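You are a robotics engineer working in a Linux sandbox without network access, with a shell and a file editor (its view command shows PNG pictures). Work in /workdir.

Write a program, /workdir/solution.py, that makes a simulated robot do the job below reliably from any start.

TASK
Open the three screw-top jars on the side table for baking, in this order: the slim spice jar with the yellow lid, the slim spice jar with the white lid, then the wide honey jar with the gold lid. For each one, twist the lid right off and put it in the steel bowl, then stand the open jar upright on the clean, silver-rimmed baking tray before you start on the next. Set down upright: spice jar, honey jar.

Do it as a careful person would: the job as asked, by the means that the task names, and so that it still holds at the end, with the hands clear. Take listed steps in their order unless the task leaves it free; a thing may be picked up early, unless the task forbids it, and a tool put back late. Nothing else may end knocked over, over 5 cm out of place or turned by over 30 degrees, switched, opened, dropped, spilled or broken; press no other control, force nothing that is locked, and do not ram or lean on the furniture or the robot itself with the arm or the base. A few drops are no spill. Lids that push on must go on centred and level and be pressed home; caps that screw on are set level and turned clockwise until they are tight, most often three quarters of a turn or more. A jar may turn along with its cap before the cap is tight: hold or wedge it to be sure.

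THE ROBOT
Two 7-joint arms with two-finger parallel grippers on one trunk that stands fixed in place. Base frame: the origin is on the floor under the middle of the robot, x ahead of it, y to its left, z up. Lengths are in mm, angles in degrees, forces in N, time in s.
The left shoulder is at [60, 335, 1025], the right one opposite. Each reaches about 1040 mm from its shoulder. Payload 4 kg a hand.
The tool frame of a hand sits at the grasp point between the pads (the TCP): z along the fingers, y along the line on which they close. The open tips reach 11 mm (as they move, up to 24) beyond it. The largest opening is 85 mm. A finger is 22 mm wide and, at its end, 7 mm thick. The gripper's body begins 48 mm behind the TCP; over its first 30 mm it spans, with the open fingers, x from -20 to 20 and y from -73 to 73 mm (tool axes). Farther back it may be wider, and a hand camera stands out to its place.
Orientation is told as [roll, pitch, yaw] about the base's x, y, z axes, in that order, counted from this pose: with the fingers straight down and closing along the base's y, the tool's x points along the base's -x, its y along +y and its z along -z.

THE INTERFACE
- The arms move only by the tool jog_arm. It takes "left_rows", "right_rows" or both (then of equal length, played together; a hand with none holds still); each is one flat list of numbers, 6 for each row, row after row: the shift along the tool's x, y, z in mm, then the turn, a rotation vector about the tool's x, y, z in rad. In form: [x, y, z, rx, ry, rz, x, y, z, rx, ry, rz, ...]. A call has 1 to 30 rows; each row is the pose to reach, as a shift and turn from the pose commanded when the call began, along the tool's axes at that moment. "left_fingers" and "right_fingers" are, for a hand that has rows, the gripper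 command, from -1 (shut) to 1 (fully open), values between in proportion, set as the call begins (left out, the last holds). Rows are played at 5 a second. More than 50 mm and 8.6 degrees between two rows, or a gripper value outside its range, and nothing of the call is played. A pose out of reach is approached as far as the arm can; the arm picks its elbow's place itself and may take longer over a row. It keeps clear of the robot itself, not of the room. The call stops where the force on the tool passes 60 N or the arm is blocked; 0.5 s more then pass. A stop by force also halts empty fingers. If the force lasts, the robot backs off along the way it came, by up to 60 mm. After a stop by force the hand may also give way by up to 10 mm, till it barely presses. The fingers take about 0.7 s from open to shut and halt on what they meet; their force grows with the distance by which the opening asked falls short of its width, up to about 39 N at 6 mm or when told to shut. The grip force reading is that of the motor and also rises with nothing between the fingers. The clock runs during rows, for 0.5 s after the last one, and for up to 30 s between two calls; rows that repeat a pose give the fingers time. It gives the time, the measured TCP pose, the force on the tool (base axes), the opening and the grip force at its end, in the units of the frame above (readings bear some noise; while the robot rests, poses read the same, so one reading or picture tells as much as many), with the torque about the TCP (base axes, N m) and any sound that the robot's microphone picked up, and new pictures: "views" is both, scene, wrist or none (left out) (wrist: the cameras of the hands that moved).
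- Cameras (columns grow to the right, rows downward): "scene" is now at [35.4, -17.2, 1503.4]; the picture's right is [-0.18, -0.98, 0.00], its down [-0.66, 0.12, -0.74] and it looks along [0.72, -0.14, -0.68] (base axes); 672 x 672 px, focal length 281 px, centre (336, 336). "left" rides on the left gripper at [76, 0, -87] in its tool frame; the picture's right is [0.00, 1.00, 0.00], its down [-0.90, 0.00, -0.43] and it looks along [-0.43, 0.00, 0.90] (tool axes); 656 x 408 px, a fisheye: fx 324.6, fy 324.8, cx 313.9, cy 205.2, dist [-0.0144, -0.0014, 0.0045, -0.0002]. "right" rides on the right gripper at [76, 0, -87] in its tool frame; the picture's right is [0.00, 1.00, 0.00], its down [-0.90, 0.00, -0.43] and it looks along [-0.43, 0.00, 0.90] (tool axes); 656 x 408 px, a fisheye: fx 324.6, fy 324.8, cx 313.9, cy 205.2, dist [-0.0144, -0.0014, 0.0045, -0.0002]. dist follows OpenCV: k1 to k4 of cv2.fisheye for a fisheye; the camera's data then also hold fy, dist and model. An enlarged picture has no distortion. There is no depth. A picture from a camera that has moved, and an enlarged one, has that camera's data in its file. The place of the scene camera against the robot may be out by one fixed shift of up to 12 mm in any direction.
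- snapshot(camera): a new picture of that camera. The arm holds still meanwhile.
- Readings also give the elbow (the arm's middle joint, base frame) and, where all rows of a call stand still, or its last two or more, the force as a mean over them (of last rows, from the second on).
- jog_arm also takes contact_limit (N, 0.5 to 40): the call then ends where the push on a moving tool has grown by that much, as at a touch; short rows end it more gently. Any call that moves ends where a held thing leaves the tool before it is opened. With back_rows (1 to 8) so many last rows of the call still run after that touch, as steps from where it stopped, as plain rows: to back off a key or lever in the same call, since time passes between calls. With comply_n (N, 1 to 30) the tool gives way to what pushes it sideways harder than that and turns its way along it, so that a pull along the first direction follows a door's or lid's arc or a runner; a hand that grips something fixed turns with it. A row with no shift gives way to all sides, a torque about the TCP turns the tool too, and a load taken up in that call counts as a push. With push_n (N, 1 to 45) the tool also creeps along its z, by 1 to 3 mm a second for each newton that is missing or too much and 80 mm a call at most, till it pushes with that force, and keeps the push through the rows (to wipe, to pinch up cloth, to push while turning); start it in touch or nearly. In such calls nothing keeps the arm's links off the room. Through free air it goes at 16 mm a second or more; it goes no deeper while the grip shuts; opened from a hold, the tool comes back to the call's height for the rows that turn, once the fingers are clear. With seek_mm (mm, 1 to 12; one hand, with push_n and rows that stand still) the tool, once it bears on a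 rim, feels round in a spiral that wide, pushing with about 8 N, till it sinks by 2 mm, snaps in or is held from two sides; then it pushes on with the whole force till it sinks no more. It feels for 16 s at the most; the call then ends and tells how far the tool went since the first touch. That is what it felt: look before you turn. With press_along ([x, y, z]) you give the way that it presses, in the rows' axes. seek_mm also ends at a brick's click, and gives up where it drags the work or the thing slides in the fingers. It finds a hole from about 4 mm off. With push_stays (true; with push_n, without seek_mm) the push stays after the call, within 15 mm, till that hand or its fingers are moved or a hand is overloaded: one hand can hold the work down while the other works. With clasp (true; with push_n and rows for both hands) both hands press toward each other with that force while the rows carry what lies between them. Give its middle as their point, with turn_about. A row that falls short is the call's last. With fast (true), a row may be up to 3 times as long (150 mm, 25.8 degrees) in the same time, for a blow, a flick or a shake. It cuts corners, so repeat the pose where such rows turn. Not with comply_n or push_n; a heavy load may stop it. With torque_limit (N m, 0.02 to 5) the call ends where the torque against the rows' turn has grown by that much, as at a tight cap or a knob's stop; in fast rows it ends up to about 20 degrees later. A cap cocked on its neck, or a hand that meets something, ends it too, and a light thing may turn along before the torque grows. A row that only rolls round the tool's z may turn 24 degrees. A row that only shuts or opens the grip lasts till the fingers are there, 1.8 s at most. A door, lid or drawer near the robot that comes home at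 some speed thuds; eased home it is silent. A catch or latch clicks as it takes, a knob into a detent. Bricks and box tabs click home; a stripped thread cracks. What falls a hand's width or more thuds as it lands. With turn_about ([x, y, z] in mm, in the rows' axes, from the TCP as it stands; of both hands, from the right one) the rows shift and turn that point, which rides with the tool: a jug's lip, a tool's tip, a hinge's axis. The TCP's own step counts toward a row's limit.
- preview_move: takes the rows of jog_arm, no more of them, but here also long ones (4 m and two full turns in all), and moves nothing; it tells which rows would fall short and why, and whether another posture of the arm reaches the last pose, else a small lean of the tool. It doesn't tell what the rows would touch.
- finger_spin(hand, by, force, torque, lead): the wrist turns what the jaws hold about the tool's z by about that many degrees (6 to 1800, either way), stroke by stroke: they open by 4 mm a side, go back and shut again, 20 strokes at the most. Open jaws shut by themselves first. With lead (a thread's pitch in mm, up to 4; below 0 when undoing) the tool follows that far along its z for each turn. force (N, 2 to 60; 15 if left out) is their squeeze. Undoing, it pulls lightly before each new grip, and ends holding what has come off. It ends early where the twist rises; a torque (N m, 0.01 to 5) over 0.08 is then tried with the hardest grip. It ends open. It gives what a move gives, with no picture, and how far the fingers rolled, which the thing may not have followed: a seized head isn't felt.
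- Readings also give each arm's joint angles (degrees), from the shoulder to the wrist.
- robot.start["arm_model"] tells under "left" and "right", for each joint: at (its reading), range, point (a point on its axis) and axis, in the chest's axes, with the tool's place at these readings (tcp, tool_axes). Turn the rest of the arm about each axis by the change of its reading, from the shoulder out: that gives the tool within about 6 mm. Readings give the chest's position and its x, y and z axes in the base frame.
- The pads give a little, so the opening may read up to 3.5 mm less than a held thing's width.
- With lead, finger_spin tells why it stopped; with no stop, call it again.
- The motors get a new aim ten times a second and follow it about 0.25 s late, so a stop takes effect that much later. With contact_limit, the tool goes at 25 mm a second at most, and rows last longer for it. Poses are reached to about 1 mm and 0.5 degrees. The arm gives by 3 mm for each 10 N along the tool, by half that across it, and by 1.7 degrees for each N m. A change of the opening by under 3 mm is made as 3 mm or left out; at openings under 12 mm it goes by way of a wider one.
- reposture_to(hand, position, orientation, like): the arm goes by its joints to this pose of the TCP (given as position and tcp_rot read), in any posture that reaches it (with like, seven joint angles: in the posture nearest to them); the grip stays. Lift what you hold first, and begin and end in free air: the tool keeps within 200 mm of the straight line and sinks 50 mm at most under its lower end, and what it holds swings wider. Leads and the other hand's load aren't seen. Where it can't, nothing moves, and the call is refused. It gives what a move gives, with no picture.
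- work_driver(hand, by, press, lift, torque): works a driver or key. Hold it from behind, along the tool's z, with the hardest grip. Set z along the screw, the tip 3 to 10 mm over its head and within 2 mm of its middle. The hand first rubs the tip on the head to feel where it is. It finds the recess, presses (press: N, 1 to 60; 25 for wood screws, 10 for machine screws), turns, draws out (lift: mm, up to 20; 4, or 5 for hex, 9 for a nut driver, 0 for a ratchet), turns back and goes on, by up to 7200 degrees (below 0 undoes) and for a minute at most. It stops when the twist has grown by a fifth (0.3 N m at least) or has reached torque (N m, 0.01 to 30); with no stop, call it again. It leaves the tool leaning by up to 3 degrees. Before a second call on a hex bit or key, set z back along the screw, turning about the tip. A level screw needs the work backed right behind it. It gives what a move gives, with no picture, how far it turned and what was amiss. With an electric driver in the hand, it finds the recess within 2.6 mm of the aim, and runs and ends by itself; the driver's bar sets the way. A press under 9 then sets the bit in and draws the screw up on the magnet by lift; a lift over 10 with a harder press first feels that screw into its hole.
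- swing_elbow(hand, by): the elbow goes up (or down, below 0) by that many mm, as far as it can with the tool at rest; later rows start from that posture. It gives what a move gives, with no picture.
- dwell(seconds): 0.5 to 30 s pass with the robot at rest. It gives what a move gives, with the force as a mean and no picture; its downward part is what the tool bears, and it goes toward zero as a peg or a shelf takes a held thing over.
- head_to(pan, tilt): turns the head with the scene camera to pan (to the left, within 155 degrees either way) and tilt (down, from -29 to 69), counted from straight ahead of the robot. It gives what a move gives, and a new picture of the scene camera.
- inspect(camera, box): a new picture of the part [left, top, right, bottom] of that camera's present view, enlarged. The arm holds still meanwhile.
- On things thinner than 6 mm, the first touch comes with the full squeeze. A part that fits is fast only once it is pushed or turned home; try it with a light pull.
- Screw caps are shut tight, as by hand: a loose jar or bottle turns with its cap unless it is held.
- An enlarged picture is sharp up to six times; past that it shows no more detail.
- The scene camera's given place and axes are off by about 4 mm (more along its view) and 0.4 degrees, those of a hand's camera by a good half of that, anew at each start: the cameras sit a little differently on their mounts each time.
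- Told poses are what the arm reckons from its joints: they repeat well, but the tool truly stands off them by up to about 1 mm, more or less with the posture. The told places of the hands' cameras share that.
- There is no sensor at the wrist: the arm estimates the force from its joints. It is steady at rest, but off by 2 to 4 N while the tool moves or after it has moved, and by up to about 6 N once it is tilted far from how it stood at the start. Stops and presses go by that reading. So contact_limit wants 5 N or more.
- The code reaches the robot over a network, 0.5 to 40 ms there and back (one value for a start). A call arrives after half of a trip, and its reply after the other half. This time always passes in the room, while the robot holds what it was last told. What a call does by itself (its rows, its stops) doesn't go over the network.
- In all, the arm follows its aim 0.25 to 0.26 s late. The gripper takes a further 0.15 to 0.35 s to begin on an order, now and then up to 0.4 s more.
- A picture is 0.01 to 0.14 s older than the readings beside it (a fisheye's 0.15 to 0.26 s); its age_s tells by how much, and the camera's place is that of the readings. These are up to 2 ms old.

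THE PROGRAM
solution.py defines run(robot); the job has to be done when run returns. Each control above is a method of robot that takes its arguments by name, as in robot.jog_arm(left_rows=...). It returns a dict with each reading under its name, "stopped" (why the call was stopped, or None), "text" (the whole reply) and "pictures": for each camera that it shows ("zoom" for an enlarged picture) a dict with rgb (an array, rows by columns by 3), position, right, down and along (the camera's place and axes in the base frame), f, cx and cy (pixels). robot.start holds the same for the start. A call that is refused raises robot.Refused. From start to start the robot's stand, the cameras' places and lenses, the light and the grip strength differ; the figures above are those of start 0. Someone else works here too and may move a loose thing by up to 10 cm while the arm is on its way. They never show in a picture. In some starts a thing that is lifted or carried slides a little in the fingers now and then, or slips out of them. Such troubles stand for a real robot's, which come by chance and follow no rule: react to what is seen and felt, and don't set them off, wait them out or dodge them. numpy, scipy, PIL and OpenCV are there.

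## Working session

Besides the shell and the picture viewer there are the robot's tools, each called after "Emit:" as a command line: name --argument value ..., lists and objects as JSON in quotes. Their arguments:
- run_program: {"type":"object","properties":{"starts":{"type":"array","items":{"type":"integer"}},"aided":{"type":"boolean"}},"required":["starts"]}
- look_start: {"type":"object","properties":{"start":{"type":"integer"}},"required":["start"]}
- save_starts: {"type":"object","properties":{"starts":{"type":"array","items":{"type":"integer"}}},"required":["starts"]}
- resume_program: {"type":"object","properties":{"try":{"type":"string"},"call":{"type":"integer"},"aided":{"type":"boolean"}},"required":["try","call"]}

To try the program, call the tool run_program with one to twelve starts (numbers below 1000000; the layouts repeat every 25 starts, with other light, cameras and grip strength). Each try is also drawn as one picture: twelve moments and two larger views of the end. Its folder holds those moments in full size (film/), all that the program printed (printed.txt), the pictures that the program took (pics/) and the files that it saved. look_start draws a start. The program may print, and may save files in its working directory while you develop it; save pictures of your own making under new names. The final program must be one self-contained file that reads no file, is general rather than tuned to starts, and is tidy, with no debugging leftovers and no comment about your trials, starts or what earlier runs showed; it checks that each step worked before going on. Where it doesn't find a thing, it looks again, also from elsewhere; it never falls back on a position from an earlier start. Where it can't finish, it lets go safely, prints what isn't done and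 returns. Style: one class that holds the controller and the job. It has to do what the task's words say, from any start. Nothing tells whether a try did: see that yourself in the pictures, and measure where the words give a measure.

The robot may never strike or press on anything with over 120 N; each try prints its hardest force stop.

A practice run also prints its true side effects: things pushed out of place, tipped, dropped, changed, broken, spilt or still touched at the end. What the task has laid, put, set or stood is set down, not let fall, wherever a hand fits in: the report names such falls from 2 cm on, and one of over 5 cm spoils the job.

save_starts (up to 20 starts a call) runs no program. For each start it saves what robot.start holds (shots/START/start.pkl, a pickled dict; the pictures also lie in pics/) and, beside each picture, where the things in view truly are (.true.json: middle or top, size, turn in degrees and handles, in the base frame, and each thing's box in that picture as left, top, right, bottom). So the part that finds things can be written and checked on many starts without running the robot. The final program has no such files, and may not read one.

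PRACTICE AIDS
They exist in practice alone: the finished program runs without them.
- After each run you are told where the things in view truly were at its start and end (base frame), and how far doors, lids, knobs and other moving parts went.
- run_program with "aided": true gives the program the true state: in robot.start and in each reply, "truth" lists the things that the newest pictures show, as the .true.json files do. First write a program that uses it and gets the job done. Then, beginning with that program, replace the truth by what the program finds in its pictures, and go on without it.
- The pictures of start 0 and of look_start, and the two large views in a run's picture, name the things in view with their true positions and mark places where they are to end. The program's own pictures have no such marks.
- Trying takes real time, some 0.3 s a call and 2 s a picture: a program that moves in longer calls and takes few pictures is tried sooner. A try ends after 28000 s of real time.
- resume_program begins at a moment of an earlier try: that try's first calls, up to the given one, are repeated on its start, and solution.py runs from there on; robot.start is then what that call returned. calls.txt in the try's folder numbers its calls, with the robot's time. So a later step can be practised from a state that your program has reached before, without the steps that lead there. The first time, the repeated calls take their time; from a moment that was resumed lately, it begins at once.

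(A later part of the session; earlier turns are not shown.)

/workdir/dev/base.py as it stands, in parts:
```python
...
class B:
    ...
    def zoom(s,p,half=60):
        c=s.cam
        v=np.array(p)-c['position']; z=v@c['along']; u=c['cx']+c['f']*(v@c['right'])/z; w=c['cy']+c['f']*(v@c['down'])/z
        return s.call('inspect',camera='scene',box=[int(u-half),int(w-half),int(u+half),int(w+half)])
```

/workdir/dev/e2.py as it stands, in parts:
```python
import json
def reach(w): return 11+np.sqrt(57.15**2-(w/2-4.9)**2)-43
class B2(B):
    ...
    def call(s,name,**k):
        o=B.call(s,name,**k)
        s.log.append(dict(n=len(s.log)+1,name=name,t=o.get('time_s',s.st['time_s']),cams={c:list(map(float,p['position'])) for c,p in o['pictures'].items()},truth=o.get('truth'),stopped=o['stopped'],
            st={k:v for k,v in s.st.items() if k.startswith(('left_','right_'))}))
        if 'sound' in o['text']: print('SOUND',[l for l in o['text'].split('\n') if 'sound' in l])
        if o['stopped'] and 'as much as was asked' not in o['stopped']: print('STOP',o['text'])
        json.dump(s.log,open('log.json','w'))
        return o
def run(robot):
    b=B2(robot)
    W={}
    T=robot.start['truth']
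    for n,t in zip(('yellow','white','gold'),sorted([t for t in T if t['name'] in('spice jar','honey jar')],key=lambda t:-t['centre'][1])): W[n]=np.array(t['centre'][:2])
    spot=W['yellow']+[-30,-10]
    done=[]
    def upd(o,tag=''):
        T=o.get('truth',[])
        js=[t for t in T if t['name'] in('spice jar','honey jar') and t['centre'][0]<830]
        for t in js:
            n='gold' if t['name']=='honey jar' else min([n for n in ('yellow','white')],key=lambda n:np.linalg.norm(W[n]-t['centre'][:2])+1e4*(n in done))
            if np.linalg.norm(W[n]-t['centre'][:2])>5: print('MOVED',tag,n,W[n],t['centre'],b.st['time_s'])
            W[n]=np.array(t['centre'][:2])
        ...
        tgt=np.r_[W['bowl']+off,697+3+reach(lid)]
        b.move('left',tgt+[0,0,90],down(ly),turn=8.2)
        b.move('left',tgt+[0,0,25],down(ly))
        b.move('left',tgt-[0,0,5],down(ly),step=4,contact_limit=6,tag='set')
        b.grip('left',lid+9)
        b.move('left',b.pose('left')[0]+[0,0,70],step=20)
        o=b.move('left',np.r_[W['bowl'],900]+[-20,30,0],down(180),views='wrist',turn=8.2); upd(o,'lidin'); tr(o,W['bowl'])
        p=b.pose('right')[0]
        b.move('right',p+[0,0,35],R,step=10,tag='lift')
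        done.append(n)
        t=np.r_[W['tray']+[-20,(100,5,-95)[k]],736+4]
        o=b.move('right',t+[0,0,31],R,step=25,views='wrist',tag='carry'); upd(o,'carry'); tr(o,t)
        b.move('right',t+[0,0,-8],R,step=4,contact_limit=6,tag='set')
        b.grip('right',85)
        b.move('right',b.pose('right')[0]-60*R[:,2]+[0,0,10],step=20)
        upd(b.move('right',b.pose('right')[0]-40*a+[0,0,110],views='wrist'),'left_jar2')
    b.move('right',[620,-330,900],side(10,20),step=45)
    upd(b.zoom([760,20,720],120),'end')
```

View /tmp/m.png

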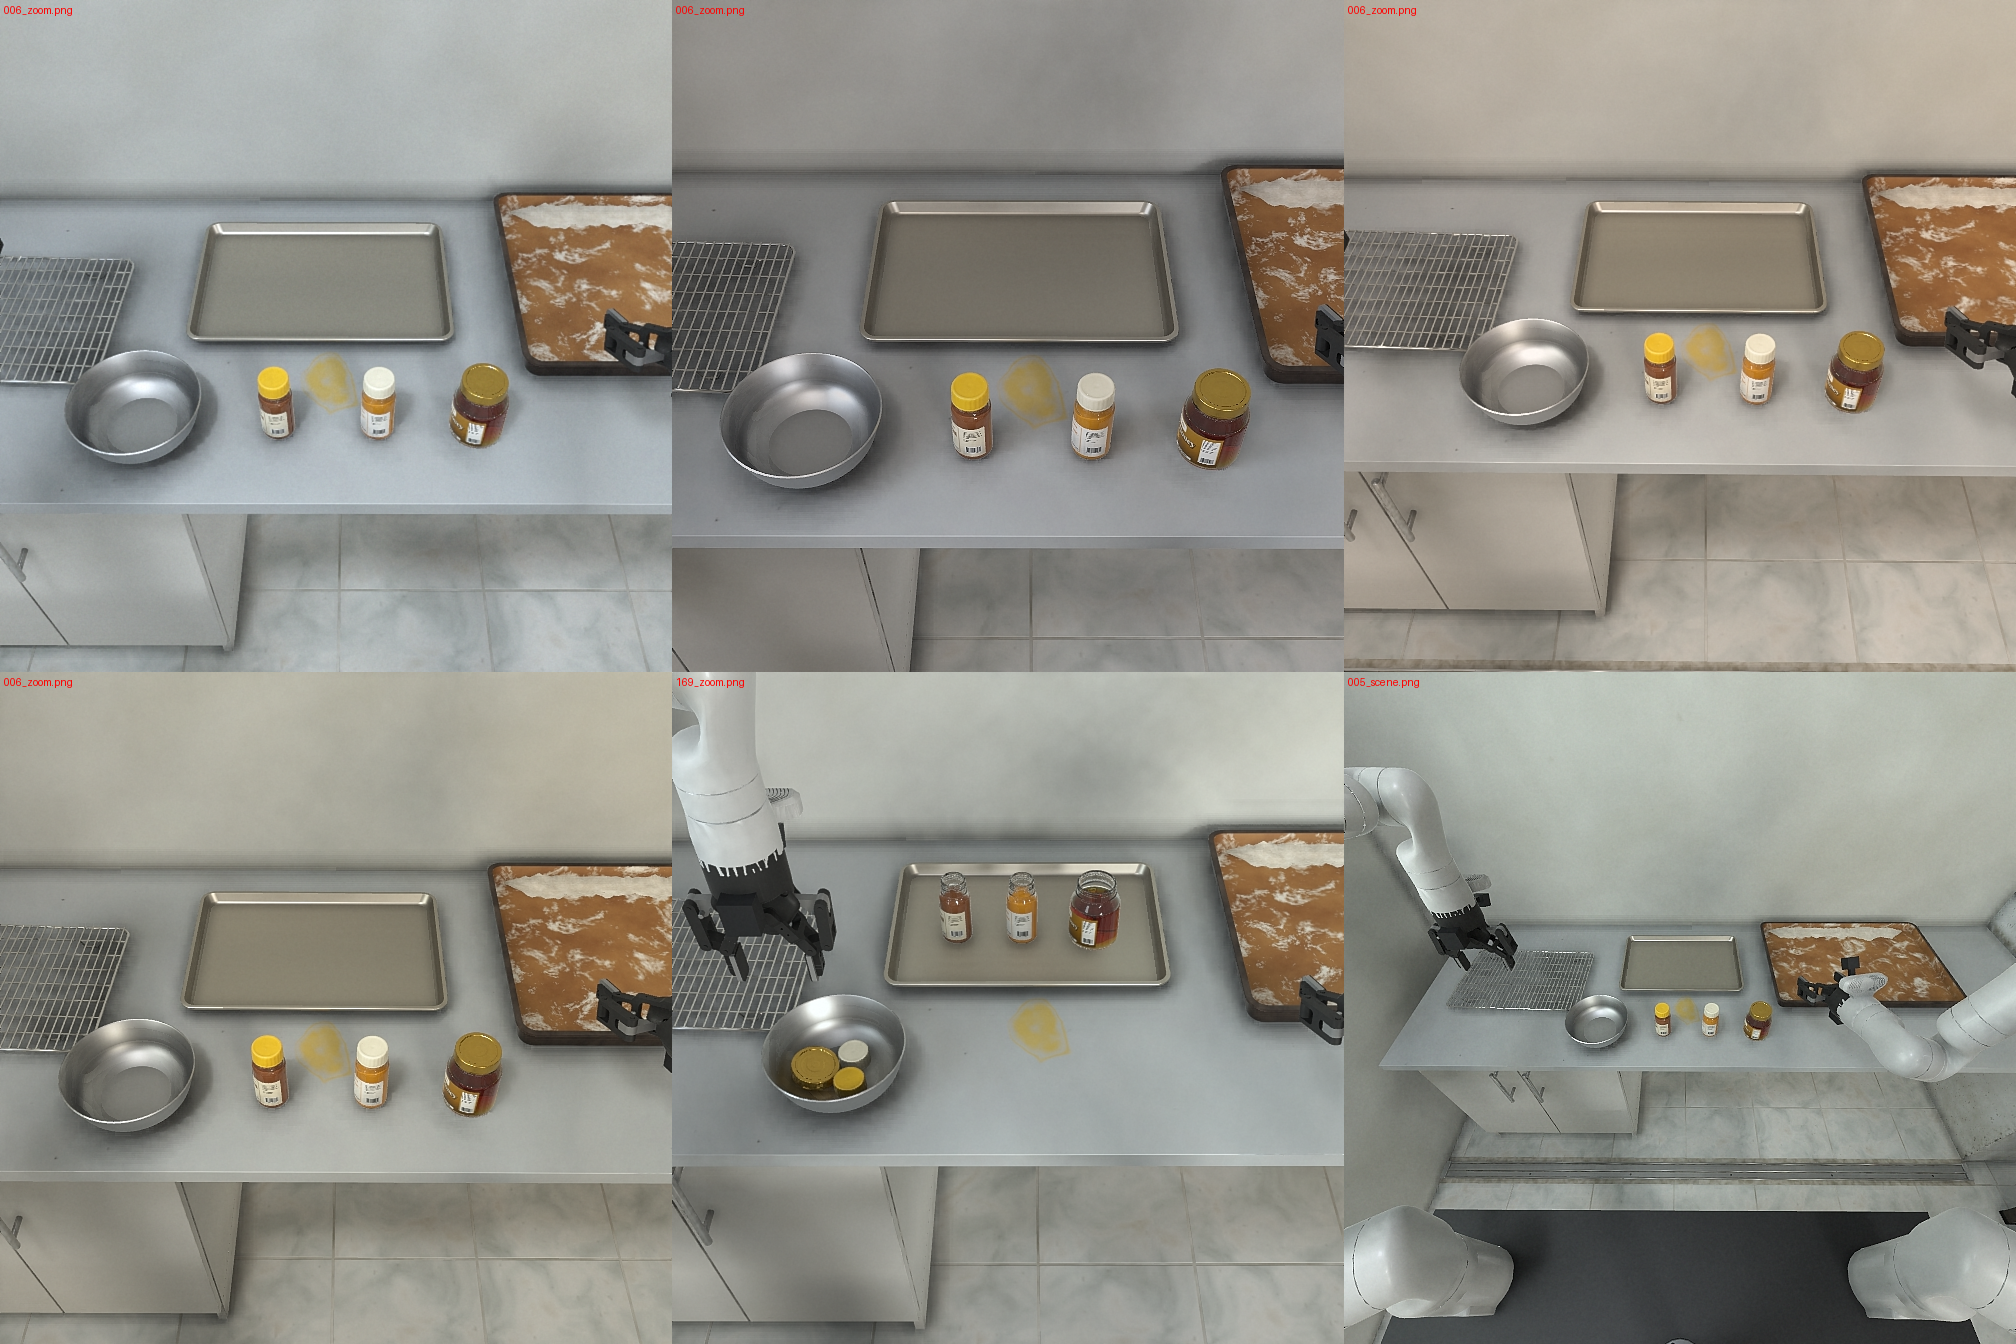

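```bash
cd /workdir; python3 - <<'E'
s=open('dev/e2.py').read()
s=s.replace("import json\n","import json,builtins\nFH=open('out.txt','w')\ndef print(*a):\n    builtins.print(*a,file=FH,flush=True)\n    if str(a[0])[:5] in('MOVED','SOUND'): builtins.print(*a)\nclass Halt(Exception): pass\n")
s=s.replace("        return o\ndef run(robot):\n    b=B2(robot)","""        if o['stopped'] and 'as much as was asked' not in o['stopped']: builtins.print('STOP',len(s.log),o['stopped']); raise Halt
        return o
def run(robot):
    b=B2(robot)
    try: job(robot,b)
    except Halt:
        b.call('snapshot',camera='left'); b.call('dwell',seconds=3); b.call('snapshot',camera='right'); b.zoom([760,20,720],120)
def job(robot,b):""")
s=s.replace("W['yellow']+[-30,-10]","W['yellow']+[-20,-10]").replace("p+[0,0,35],R,step=10","p+[0,0,42],R,step=10").replace("t+[0,0,31]","t+[0,0,38]")
open('dev/e2.py','w').write(s)
E
cat dev/base.py dev/e2.py > solution.py
```

```text
(no output)
```

Emit:
run_program --starts '[7,8,9,10,11,12,13,14,15,16,17,18]' --aided true

```text
start 7: the program ran to its end; ended at 219 s after 117 calls; force stops 0; side effects: none; picture: runs/008_start7/film.png
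truly, at the start (base frame, mm): spice jar middle [620.0, 100.0, 740.0], turned 180.0 degrees; baking tray top [900.0, 50.0, 694.0], turned -90.0 degrees; spice jar middle [620.0, -30.0, 740.0], turned 180.0 degrees; honey jar middle [620.0, -160.0, 738.0], turned 180.0 degrees; lid middle [620.0, -160.0, 782.0], turned 180.0 degrees; lid middle [620.0, 100.0, 784.0], turned 180.0 degrees; lid middle [620.0, -30.0, 784.0], turned 180.0 degrees; steel bowl middle [620.0, 280.0, 720.0], turned 180.0 degrees
truly, at the end (base frame, mm): spice jar middle [880.0, 152.0, 744.0], turned 179.0 degrees; baking tray top [900.0, 50.0, 694.0], turned -90.0 degrees; spice jar middle [880.0, 57.0, 744.0], turned -180.0 degrees; honey jar middle [881.0, -43.0, 742.0], turned 179.0 degrees; lid middle [620.0, 311.0, 709.0], turned -58.0 degrees; steel bowl middle [620.0, 282.0, 720.0], turned 180.0 degrees; lid middle [596.0, 267.0, 706.0], turned 32.0 degrees; lid middle [642.0, 266.0, 706.0], turned 33.0 degrees; cooling rack middle [820.0, 550.0, 699.0], turned -92.0 degrees; floured tray middle [897.0, -514.0, 707.0], turned 180.0 degrees; baking tray middle [900.0, 50.0, 699.0], turned -90.0 degrees
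truly, parts that move: right low cupboard door turns from 0 (shut) to 108 (open) degrees: 0 at the start, 0 to 0 on the way, 0 at the end

start 8: the program ran to its end; ended at 244 s after 132 calls; force stops 0; side effects: none; picture: runs/008_start8/film.png
truly, at the start (base frame, mm): spice jar middle [620.0, 50.0, 740.0], turned 180.0 degrees; baking tray top [900.0, 0.0, 694.0], turned -90.0 degrees; spice jar middle [620.0, -80.0, 740.0], turned 180.0 degrees; honey jar middle [620.0, -210.0, 738.0], turned 180.0 degrees; lid middle [620.0, -210.0, 782.0], turned 180.0 degrees; lid middle [620.0, 50.0, 784.0], turned 180.0 degrees; lid middle [620.0, -80.0, 784.0], turned 180.0 degrees; steel bowl middle [620.0, 230.0, 720.0], turned 180.0 degrees
truly, at the end (base frame, mm): spice jar middle [879.0, 100.0, 744.0], turned 179.0 degrees; baking tray top [900.0, 0.0, 694.0], turned -90.0 degrees; spice jar middle [881.0, 6.0, 744.0], turned 180.0 degrees; honey jar middle [881.0, -96.0, 742.0], turned 179.0 degrees; lid middle [619.0, 261.0, 710.0], turned -59.0 degrees; steel bowl middle [620.0, 231.0, 720.0], turned -179.0 degrees; lid middle [595.0, 218.0, 706.0], turned 122.0 degrees; lid middle [643.0, 218.0, 706.0], turned 123.0 degrees; cooling rack middle [820.0, 500.0, 699.0], turned -92.0 degrees; floured tray middle [897.0, -564.0, 707.0], turned 180.0 degrees; baking tray middle [900.0, 0.0, 699.0], turned -90.0 degrees
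truly, parts that move: right low cupboard door turns from 0 (shut) to 108 (open) degrees: 0 at the start, 0 to 0 on the way, 0 at the end

start 9: the program ran to its end; ended at 232 s after 126 calls; force stops 0; side effects: none; picture: runs/008_start9/film.png
truly, at the start (base frame, mm): spice jar middle [670.0, 50.0, 740.0], turned 180.0 degrees; baking tray top [950.0, 0.0, 694.0], turned -90.0 degrees; spice jar middle [670.0, -80.0, 740.0], turned 180.0 degrees; honey jar middle [670.0, -210.0, 738.0], turned 180.0 degrees; lid middle [670.0, -210.0, 782.0], turned 180.0 degrees; lid middle [670.0, -80.0, 784.0], turned 180.0 degrees; lid middle [670.0, 50.0, 784.0], turned 180.0 degrees; steel bowl middle [670.0, 230.0, 720.0], turned 180.0 degrees
truly, at the end (base frame, mm): spice jar middle [930.0, 99.0, 744.0], turned 179.0 degrees; baking tray top [950.0, 0.0, 694.0], turned -90.0 degrees; spice jar middle [930.0, 5.0, 744.0], turned 180.0 degrees; honey jar middle [931.0, -95.0, 742.0], turned 179.0 degrees; lid middle [671.0, 264.0, 710.0], turned 31.0 degrees; steel bowl middle [670.0, 233.0, 720.0], turned 180.0 degrees; lid middle [647.0, 219.0, 706.0], turned 31.0 degrees; lid middle [694.0, 220.0, 706.0], turned 33.0 degrees; cooling rack middle [870.0, 500.0, 699.0], turned -92.0 degrees; baking tray middle [950.0, 0.0, 699.0], turned -90.0 degrees
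truly, parts that move: right low cupboard door turns from 0 (shut) to 108 (open) degrees: 0 at the start, 0 to 0 on the way, 0 at the end

start 10: the program ran to its end; ended at 226 s after 123 calls; force stops 0; side effects: none; picture: runs/008_start10/film.png
truly, at the start (base frame, mm): spice jar middle [620.0, 100.0, 740.0], turned 180.0 degrees; baking tray top [900.0, 50.0, 694.0], turned -90.0 degrees; spice jar middle [620.0, -30.0, 740.0], turned 180.0 degrees; honey jar middle [620.0, -160.0, 738.0], turned 180.0 degrees; lid middle [620.0, -160.0, 782.0], turned 180.0 degrees; lid middle [620.0, 100.0, 784.0], turned 180.0 degrees; steel bowl middle [620.0, 280.0, 720.0], turned 180.0 degrees; lid middle [620.0, -30.0, 784.0], turned 180.0 degrees
truly, at the end (base frame, mm): spice jar middle [875.0, 149.0, 744.0], turned 177.0 degrees; baking tray top [901.0, 50.0, 694.0], turned -90.0 degrees; spice jar middle [881.0, 56.0, 744.0], turned 180.0 degrees; honey jar middle [881.0, -44.0, 742.0], turned 178.0 degrees; lid middle [621.0, 312.0, 710.0], turned -59.0 degrees; steel bowl middle [619.0, 282.0, 720.0], turned 179.0 degrees; lid middle [596.0, 270.0, 706.0], turned 120.0 degrees; lid middle [642.0, 266.0, 706.0], turned 24.0 degrees; cooling rack middle [820.0, 550.0, 699.0], turned -92.0 degrees; floured tray middle [897.0, -514.0, 707.0], turned -180.0 degrees; baking tray middle [901.0, 50.0, 699.0], turned -90.0 degrees
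truly, parts that move: right low cupboard door turns from 0 (shut) to 108 (open) degrees: 0 at the start, 0 to 0 on the way, 0 at the end

start 11: the program ran to its end; ended at 233 s after 126 calls; force stops 0; side effects: none; picture: runs/008_start11/film.png
truly, at the start (base frame, mm): spice jar middle [620.0, 50.0, 740.0], turned 180.0 degrees; baking tray top [900.0, 0.0, 694.0], turned -90.0 degrees; spice jar middle [620.0, -80.0, 740.0], turned 180.0 degrees; honey jar middle [620.0, -210.0, 738.0], turned 180.0 degrees; lid middle [620.0, 50.0, 784.0], turned 180.0 degrees; lid middle [620.0, -210.0, 782.0], turned 180.0 degrees; steel bowl middle [620.0, 230.0, 720.0], turned 180.0 degrees; lid middle [620.0, -80.0, 784.0], turned 180.0 degrees
truly, at the end (base frame, mm): spice jar middle [880.0, 99.0, 744.0], turned 179.0 degrees; baking tray top [900.0, 0.0, 694.0], turned -90.0 degrees; spice jar middle [880.0, 6.0, 744.0], turned 177.0 degrees; honey jar middle [880.0, -95.0, 742.0], turned 179.0 degrees; lid middle [621.0, 262.0, 719.0], turned -58.0 degrees; steel bowl middle [620.0, 230.0, 720.0], turned 180.0 degrees; lid middle [599.0, 219.0, 706.0], turned 33.0 degrees; lid middle [641.0, 218.0, 706.0], turned 122.0 degrees; cooling rack middle [820.0, 500.0, 699.0], turned -92.0 degrees; floured tray middle [897.0, -564.0, 707.0], turned 180.0 degrees; baking tray middle [900.0, 0.0, 699.0], turned -90.0 degrees
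truly, parts that move: right low cupboard door turns from 0 (shut) to 108 (open) degrees: 0 at the start, 0 to 0 on the way, 0 at the end

start 12: the program ran to its end; ended at 228 s after 120 calls; force stops 0; side effects: none; picture: runs/008_start12/film.png
truly, at the start (base frame, mm): spice jar middle [670.0, 50.0, 740.0], turned 180.0 degrees; baking tray top [950.0, 0.0, 694.0], turned -90.0 degrees; spice jar middle [670.0, -80.0, 740.0], turned 180.0 degrees; honey jar middle [670.0, -210.0, 738.0], turned 180.0 degrees; lid middle [670.0, -210.0, 782.0], turned 180.0 degrees; lid middle [670.0, 50.0, 784.0], turned 180.0 degrees; lid middle [670.0, -80.0, 784.0], turned 180.0 degrees; steel bowl middle [670.0, 230.0, 720.0], turned 180.0 degrees
truly, at the end (base frame, mm): spice jar middle [930.0, 99.0, 744.0], turned 179.0 degrees; baking tray top [950.0, 0.0, 694.0], turned -90.0 degrees; spice jar middle [931.0, 6.0, 744.0], turned 179.0 degrees; honey jar middle [932.0, -95.0, 742.0], turned -180.0 degrees; lid middle [671.0, 262.0, 710.0], turned -57.0 degrees; steel bowl middle [670.0, 232.0, 720.0], turned -180.0 degrees; lid middle [647.0, 218.0, 706.0], turned 32.0 degrees; lid middle [693.0, 217.0, 706.0], turned 33.0 degrees; cooling rack middle [870.0, 500.0, 699.0], turned -92.0 degrees; baking tray middle [950.0, 0.0, 699.0], turned -90.0 degrees
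truly, parts that move: right low cupboard door turns from 0 (shut) to 108 (open) degrees: 0 at the start, 0 to 0 on the way, 0 at the end

start 13: the program ran to its end; ended at 241 s after 129 calls; force stops 0; side effects: none; picture: runs/008_start13/film.png
truly, at the start (base frame, mm): spice jar middle [620.0, 100.0, 740.0], turned 180.0 degrees; baking tray top [900.0, 50.0, 694.0], turned -90.0 degrees; spice jar middle [620.0, -30.0, 740.0], turned 180.0 degrees; honey jar middle [620.0, -160.0, 738.0], turned 180.0 degrees; lid middle [620.0, -160.0, 782.0], turned 180.0 degrees; steel bowl middle [620.0, 280.0, 720.0], turned 180.0 degrees; lid middle [620.0, 100.0, 784.0], turned 180.0 degrees; lid middle [620.0, -30.0, 784.0], turned 180.0 degrees
truly, at the end (base frame, mm): spice jar middle [881.0, 149.0, 744.0], turned 179.0 degrees; baking tray top [900.0, 50.0, 694.0], turned -90.0 degrees; spice jar middle [880.0, 55.0, 744.0], turned 180.0 degrees; honey jar middle [879.0, -45.0, 742.0], turned 179.0 degrees; lid middle [620.0, 312.0, 710.0], turned -59.0 degrees; steel bowl middle [621.0, 282.0, 720.0], turned -179.0 degrees; lid middle [598.0, 269.0, 706.0], turned 123.0 degrees; lid middle [643.0, 269.0, 706.0], turned 124.0 degrees; cooling rack middle [820.0, 550.0, 699.0], turned -92.0 degrees; floured tray middle [897.0, -514.0, 707.0], turned 180.0 degrees; baking tray middle [900.0, 50.0, 699.0], turned -90.0 degrees
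truly, parts that move: right low cupboard door turns from 0 (shut) to 108 (open) degrees: 0 at the start, 0 to 0 on the way, 0 at the end

start 14: the program ran to its end; ended at 229 s after 126 calls; force stops 0; side effects: none; picture: runs/008_start14/film.png
truly, at the start (base frame, mm): spice jar middle [620.0, 50.0, 740.0], turned 180.0 degrees; baking tray top [900.0, 0.0, 694.0], turned -90.0 degrees; spice jar middle [620.0, -80.0, 740.0], turned 180.0 degrees; honey jar middle [620.0, -210.0, 738.0], turned 180.0 degrees; lid middle [620.0, -210.0, 782.0], turned 180.0 degrees; steel bowl middle [620.0, 230.0, 720.0], turned 180.0 degrees; lid middle [620.0, 50.0, 784.0], turned 180.0 degrees; lid middle [620.0, -80.0, 784.0], turned 180.0 degrees; cooling rack middle [820.0, 500.0, 699.0], turned -92.0 degrees
truly, at the end (base frame, mm): spice jar middle [880.0, 101.0, 744.0], turned 180.0 degrees; baking tray top [900.0, 0.0, 694.0], turned -90.0 degrees; spice jar middle [880.0, 6.0, 744.0], turned 179.0 degrees; honey jar middle [880.0, -94.0, 742.0], turned 180.0 degrees; lid middle [620.0, 263.0, 711.0], turned -69.0 degrees; steel bowl middle [621.0, 231.0, 720.0], turned -180.0 degrees; lid middle [599.0, 218.0, 706.0], turned 123.0 degrees; lid middle [642.0, 218.0, 706.0], turned 31.0 degrees; cooling rack middle [820.0, 500.0, 699.0], turned -92.0 degrees; floured tray middle [897.0, -564.0, 707.0], turned 180.0 degrees; baking tray middle [900.0, 0.0, 699.0], turned -90.0 degrees
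truly, parts that move: right low cupboard door turns from 0 (shut) to 108 (open) degrees: 0 at the start, 0 to 0 on the way, 0 at the end

start 15: the program ran to its end; ended at 245 s after 129 calls; force stops 0; side effects: none; picture: runs/008_start15/film.png
truly, at the start (base frame, mm): spice jar middle [620.0, 100.0, 740.0], turned 180.0 degrees; baking tray top [900.0, 50.0, 694.0], turned -90.0 degrees; spice jar middle [620.0, -30.0, 740.0], turned 180.0 degrees; honey jar middle [620.0, -160.0, 738.0], turned 180.0 degrees; lid middle [620.0, -160.0, 782.0], turned 180.0 degrees; lid middle [620.0, -30.0, 784.0], turned 180.0 degrees; lid middle [620.0, 100.0, 784.0], turned 180.0 degrees; steel bowl middle [620.0, 280.0, 720.0], turned 180.0 degrees
truly, at the end (base frame, mm): spice jar middle [881.0, 148.0, 744.0], turned 180.0 degrees; baking tray top [900.0, 50.0, 694.0], turned -90.0 degrees; spice jar middle [882.0, 54.0, 744.0], turned 179.0 degrees; honey jar middle [880.0, -47.0, 742.0], turned 177.0 degrees; lid middle [620.0, 310.0, 709.0], turned 30.0 degrees; steel bowl middle [620.0, 281.0, 720.0], turned -180.0 degrees; lid middle [597.0, 267.0, 706.0], turned 122.0 degrees; lid middle [644.0, 267.0, 706.0], turned 35.0 degrees; cooling rack middle [820.0, 550.0, 699.0], turned -92.0 degrees; floured tray middle [897.0, -514.0, 707.0], turned 180.0 degrees; baking tray middle [900.0, 50.0, 699.0], turned -90.0 degrees
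truly, parts that move: right low cupboard door turns from 0 (shut) to 108 (open) degrees: 0 at the start, 0 to 0 on the way, 0 at the end

start 16: the program ran to its end; ended at 222 s after 120 calls; force stops 0; side effects: none; picture: runs/008_start16/film.png
truly, at the start (base frame, mm): spice jar middle [620.0, 50.0, 740.0], turned 180.0 degrees; baking tray top [900.0, 0.0, 694.0], turned -90.0 degrees; spice jar middle [620.0, -80.0, 740.0], turned 180.0 degrees; honey jar middle [620.0, -210.0, 738.0], turned 180.0 degrees; lid middle [620.0, -210.0, 782.0], turned 180.0 degrees; lid middle [620.0, -80.0, 784.0], turned 180.0 degrees; lid middle [620.0, 50.0, 784.0], turned 180.0 degrees; steel bowl middle [620.0, 230.0, 720.0], turned 180.0 degrees
truly, at the end (base frame, mm): spice jar middle [882.0, 101.0, 744.0], turned 179.0 degrees; baking tray top [899.0, 0.0, 694.0], turned -90.0 degrees; spice jar middle [879.0, 5.0, 744.0], turned 180.0 degrees; honey jar middle [879.0, -96.0, 742.0], turned 178.0 degrees; lid middle [619.0, 259.0, 718.0], turned -59.0 degrees; steel bowl middle [620.0, 229.0, 720.0], turned -180.0 degrees; lid middle [597.0, 216.0, 706.0], turned 33.0 degrees; lid middle [640.0, 217.0, 706.0], turned 34.0 degrees; cooling rack middle [820.0, 500.0, 699.0], turned -92.0 degrees; floured tray middle [897.0, -564.0, 707.0], turned 180.0 degrees; baking tray middle [899.0, 0.0, 699.0], turned -90.0 degrees
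truly, parts that move: right low cupboard door turns from 0 (shut) to 108 (open) degrees: 0 at the start, 0 to 0 on the way, 0 at the end

start 17: the program ran to its end; ended at 228 s after 123 calls; force stops 0; side effects: none; picture: runs/008_start17/film.png
truly, at the start (base frame, mm): spice jar middle [620.0, 100.0, 740.0], turned 180.0 degrees; baking tray top [900.0, 50.0, 694.0], turned -90.0 degrees; spice jar middle [620.0, -30.0, 740.0], turned 180.0 degrees; honey jar middle [620.0, -160.0, 738.0], turned 180.0 degrees; lid middle [620.0, -160.0, 782.0], turned 180.0 degrees; lid middle [620.0, 100.0, 784.0], turned 180.0 degrees; lid middle [620.0, -30.0, 784.0], turned 180.0 degrees; steel bowl middle [620.0, 280.0, 720.0], turned 180.0 degrees
truly, at the end (base frame, mm): spice jar middle [880.0, 150.0, 744.0], turned 180.0 degrees; baking tray top [900.0, 50.0, 694.0], turned -90.0 degrees; spice jar middle [880.0, 55.0, 744.0], turned 180.0 degrees; honey jar middle [881.0, -44.0, 742.0], turned 179.0 degrees; lid middle [620.0, 313.0, 710.0], turned -55.0 degrees; steel bowl middle [620.0, 283.0, 720.0], turned -179.0 degrees; lid middle [598.0, 269.0, 706.0], turned 34.0 degrees; lid middle [643.0, 269.0, 706.0], turned 124.0 degrees; cooling rack middle [820.0, 550.0, 699.0], turned -92.0 degrees; floured tray middle [897.0, -514.0, 707.0], turned 180.0 degrees; baking tray middle [900.0, 50.0, 699.0], turned -90.0 degrees
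truly, parts that move: right low cupboard door turns from 0 (shut) to 108 (open) degrees: 0 at the start, 0 to 0 on the way, 0 at the end

start 18: the program ran to its end; ended at 224 s after 120 calls; force stops 0; side effects: none; picture: runs/008_start18/film.png
truly, at the start (base frame, mm): spice jar middle [620.0, 50.0, 740.0], turned 180.0 degrees; baking tray top [900.0, 0.0, 694.0], turned -90.0 degrees; spice jar middle [620.0, -80.0, 740.0], turned 180.0 degrees; honey jar middle [620.0, -210.0, 738.0], turned 180.0 degrees; lid middle [620.0, -210.0, 782.0], turned 180.0 degrees; lid middle [620.0, 50.0, 784.0], turned 180.0 degrees; steel bowl middle [620.0, 230.0, 720.0], turned 180.0 degrees; lid middle [620.0, -80.0, 784.0], turned 180.0 degrees
truly, at the end (base frame, mm): spice jar middle [880.0, 101.0, 744.0], turned 179.0 degrees; baking tray top [900.0, 0.0, 694.0], turned -90.0 degrees; spice jar middle [880.0, 5.0, 744.0], turned 179.0 degrees; honey jar middle [880.0, -94.0, 742.0], turned 180.0 degrees; lid middle [621.0, 262.0, 709.0], turned -63.0 degrees; steel bowl middle [620.0, 233.0, 720.0], turned 179.0 degrees; lid middle [596.0, 219.0, 706.0], turned 31.0 degrees; lid middle [643.0, 218.0, 706.0], turned 33.0 degrees; cooling rack middle [820.0, 500.0, 699.0], turned -92.0 degrees; floured tray middle [897.0, -564.0, 707.0], turned 180.0 degrees; baking tray middle [900.0, 0.0, 699.0], turned -90.0 degrees
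truly, parts that move: right low cupboard door turns from 0 (shut) to 108 (open) degrees: 0 at the start, 0 to 0 on the way, 0 at the end
```

```bash
cd /workdir; cat > dev/slides.py <<'E'
import json,sys,glob,numpy as np
for d in sys.argv[1:]:
    L=json.load(open(d+'/log.json')); out=[]; last={}
    for e in L:
        st=e['st']
        for h,names in (('right',('spice jar','honey jar')),('left',('lid',))):
            if st[h+'_finger_force']<20: last.pop(h,None); continue
            p=np.array(st[h+'_position'])
            for t in e['truth'] or []:
                if t['name'] in names and np.linalg.norm(np.array(t['centre'])-p)<45 and np.linalg.norm((np.array(t['centre'])-p)[:2])<18:
                    dz=t['centre'][2]-p[2]
                    if h in last and (abs(dz-last[h][0])>2.5 or abs(t['tilt']-last[h][1])>2): out.append(f"n{e['n']} {t['name'][:5]} dz{dz-last[h][0]:.0f} tilt{t['tilt']} x{p[0]:.0f} z{p[2]:.0f}")
                    last[h]=(dz,t['tilt'])
    print(d.split('_')[-1],' | '.join(out))
E
python3 dev/slides.py runs/007_start{1,2,3,4,5,6} runs/008_start{7,8,9,10,11,12,13,14,15,16,17,18}
```

```text
start1 
start2 
start3 
start4 n42 spice dz-4 tilt1 x880 z771 | n89 honey dz-3 tilt3 x589 z751 | n123 honey dz-5 tilt4 x880 z772
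start5 
start6 n53 spice dz-14 tilt0 x640 z751 | n98 honey dz-18 tilt0 x640 z754 | n132 honey dz-5 tilt3 x931 z772
start7 n106 lid dz0 tilt4 x621 z727
start8 n121 lid dz1 tilt3 x620 z729
start9 
start10 n41 spice dz-29 tilt1 x620 z778 | n42 spice dz1 tilt6 x881 z779 | n89 honey dz-17 tilt0 x600 z752 | n112 lid dz-0 tilt3 x622 z729 | n116 honey dz-3 tilt4 x599 z794
start11 n47 spice dz-3 tilt3 x599 z750
start12 
start13 
start14 
start15 n89 honey dz-17 tilt0 x599 z752 | n123 honey dz-4 tilt4 x880 z778
start16 
start17 
start18 
```

```bash
cd /workdir; cat > dev/data.py <<'E'
import json,glob,os,numpy as np,cv2
def load(f):
    p=json.load(open(f[:-4]+'.json')); p={k:(np.array(v) if isinstance(v,list) else v) for k,v in p.items()}
    p['rgb']=cv2.imread(f)[:,:,::-1].copy(); return p
def index(d):
    """pictures of a run of e2 with the log entry, tag and the true state"""
    L=json.load(open(d+'/log.json')); fs=sorted(f for f in glob.glob(d+'/pics/*.png') if '/000_' not in f)
    ent=[(e,c) for e in L for c in e['cams']]
    out=[]
    for f,(e,c) in zip(fs,ent):
        assert f.endswith(c+'.png'),(f,c)
        out.append(dict(f=f,cam=c,e=e,truth=e['truth']))
    k=-1; tags=[]
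    for o in out:
        st=o['e']['st']; z=st['right_position'][2]; held=st['right_finger_force']>20; x=st['right_position'][0]
        if o['cam']!='right' and o['cam']!='left': t=o['cam']
        elif o['cam']=='left': t='bowl' if st['left_finger_force']>20 else ('over' if st['left_position'][2]<880 else 'lidin')
        elif not held: t='high' if z>800 and x<700 else 'away' if z>800 else ('pre' if tags[-1]=='high' else 'at')
        else: t='opened' if st['left_finger_force']>20 else 'carry' if x>800 else 'spot'
        if t=='high': k+=1
        if t=='zoom' and k==2: t='end'
        o['tag']=t; o['k']=k; tags.append(t)
    return out
RUNS=sorted(glob.glob('/workdir/runs/007_start*')+glob.glob('/workdir/runs/008_start*'),key=lambda d:int(d.split('start')[-1]))
def jar_truth(o):
    """true foot of the jar in work"""
    st=o['e']['st']; p=np.array(st['right_position']); name='honey jar' if o['k']==2 else 'spice jar'
    a=np.radians(12); p=p+np.array([np.cos(a),np.sin(a),0])*{'high':110,'pre':90}.get(o['tag'],0)
    t=min([t for t in o['truth'] if t['name']==name],key=lambda t:np.linalg.norm((t['centre']-p)[:2]))
    return np.array(t['centre'])-[0,0,48 if o['k']==2 else 50],t
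def project(pic,P):
    v=(np.asarray(P,float)-pic['position'])@np.c_[pic['right'],pic['down'],pic['along']]
    x,y,z=v[...,0],v[...,1],v[...,2]
    if pic.get('model')=='fisheye':
        r=np.hypot(x,y)+1e-9; t=np.arctan2(r,z); k=pic['dist']; t2=t*t
        s=t*(1+t2*(k[0]+t2*(k[1]+t2*(k[2]+t2*k[3]))))/r
    else: s=1/np.maximum(z,1e-3)
    return np.stack([pic['cx']+pic['f']*x*s,pic['cy']+pic.get('fy',pic['f'])*y*s],-1)
E
cat > dev/ov.py <<'E'
from data import *
I=index(RUNS[1]); print([(o['tag'],o['k']) for o in I])
ims=[]
for tag,k in (('pre',0),('at',1),('carry',1),('pre',2),('at',2),('carry',2)):
    o=[o for o in I if o['tag']==tag and o['k']==k][0]; pic=load(o['f']); foot,t=jar_truth(o)
    S=3; im=cv2.resize(pic['rgb'],None,fx=S,fy=S,interpolation=cv2.INTER_CUBIC)
    a=np.linspace(0,2*np.pi,50)
    rings=[(19.5,103),(19.5,85),(21.5,75),(21.5,2)] if k<2 else [(30,99),(30,85),(35,65),(35,5)]
    if tag=='carry': rings=[(17,100),(21.5,75)] if k<2 else [(28,96),(35,65)]
    for r,z in rings:
        uv=project(pic,foot+np.c_[r*np.cos(a),r*np.sin(a),0*a+z])
        for u in uv: cv2.circle(im,(int((u[0]+.5)*S),int((u[1]+.5)*S)),2,(0,0,255),-1)
    c=project(pic,foot+[0,0,70])*S; x0=int(c[0]-330); y0=int(np.clip(c[1]-400,0,408*S-860))
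    ims.append(im[y0:y0+860,x0:x0+660])
cv2.imwrite('/tmp/m.png',np.vstack([np.hstack(ims[:3]),np.hstack(ims[3:])])[:,:,::-1])
E
cd dev; python3 ov.py
```

```text
[('scene', -1), ('zoom', -1), ('high', 0), ('pre', 0), ('at', 0), ('over', 0), ('opened', 0), ('bowl', 0), ('lidin', 0), ('carry', 0), ('away', 0), ('high', 1), ('pre', 1), ('at', 1), ('spot', 1), ('over', 1), ('opened', 1), ('bowl', 1), ('lidin', 1), ('carry', 1), ('away', 1), ('high', 2), ('pre', 2), ('at', 2), ('spot', 2), ('over', 2), ('opened', 2), ('bowl', 2), ('lidin', 2), ('carry', 2), ('away', 2), ('end', 2)]
```

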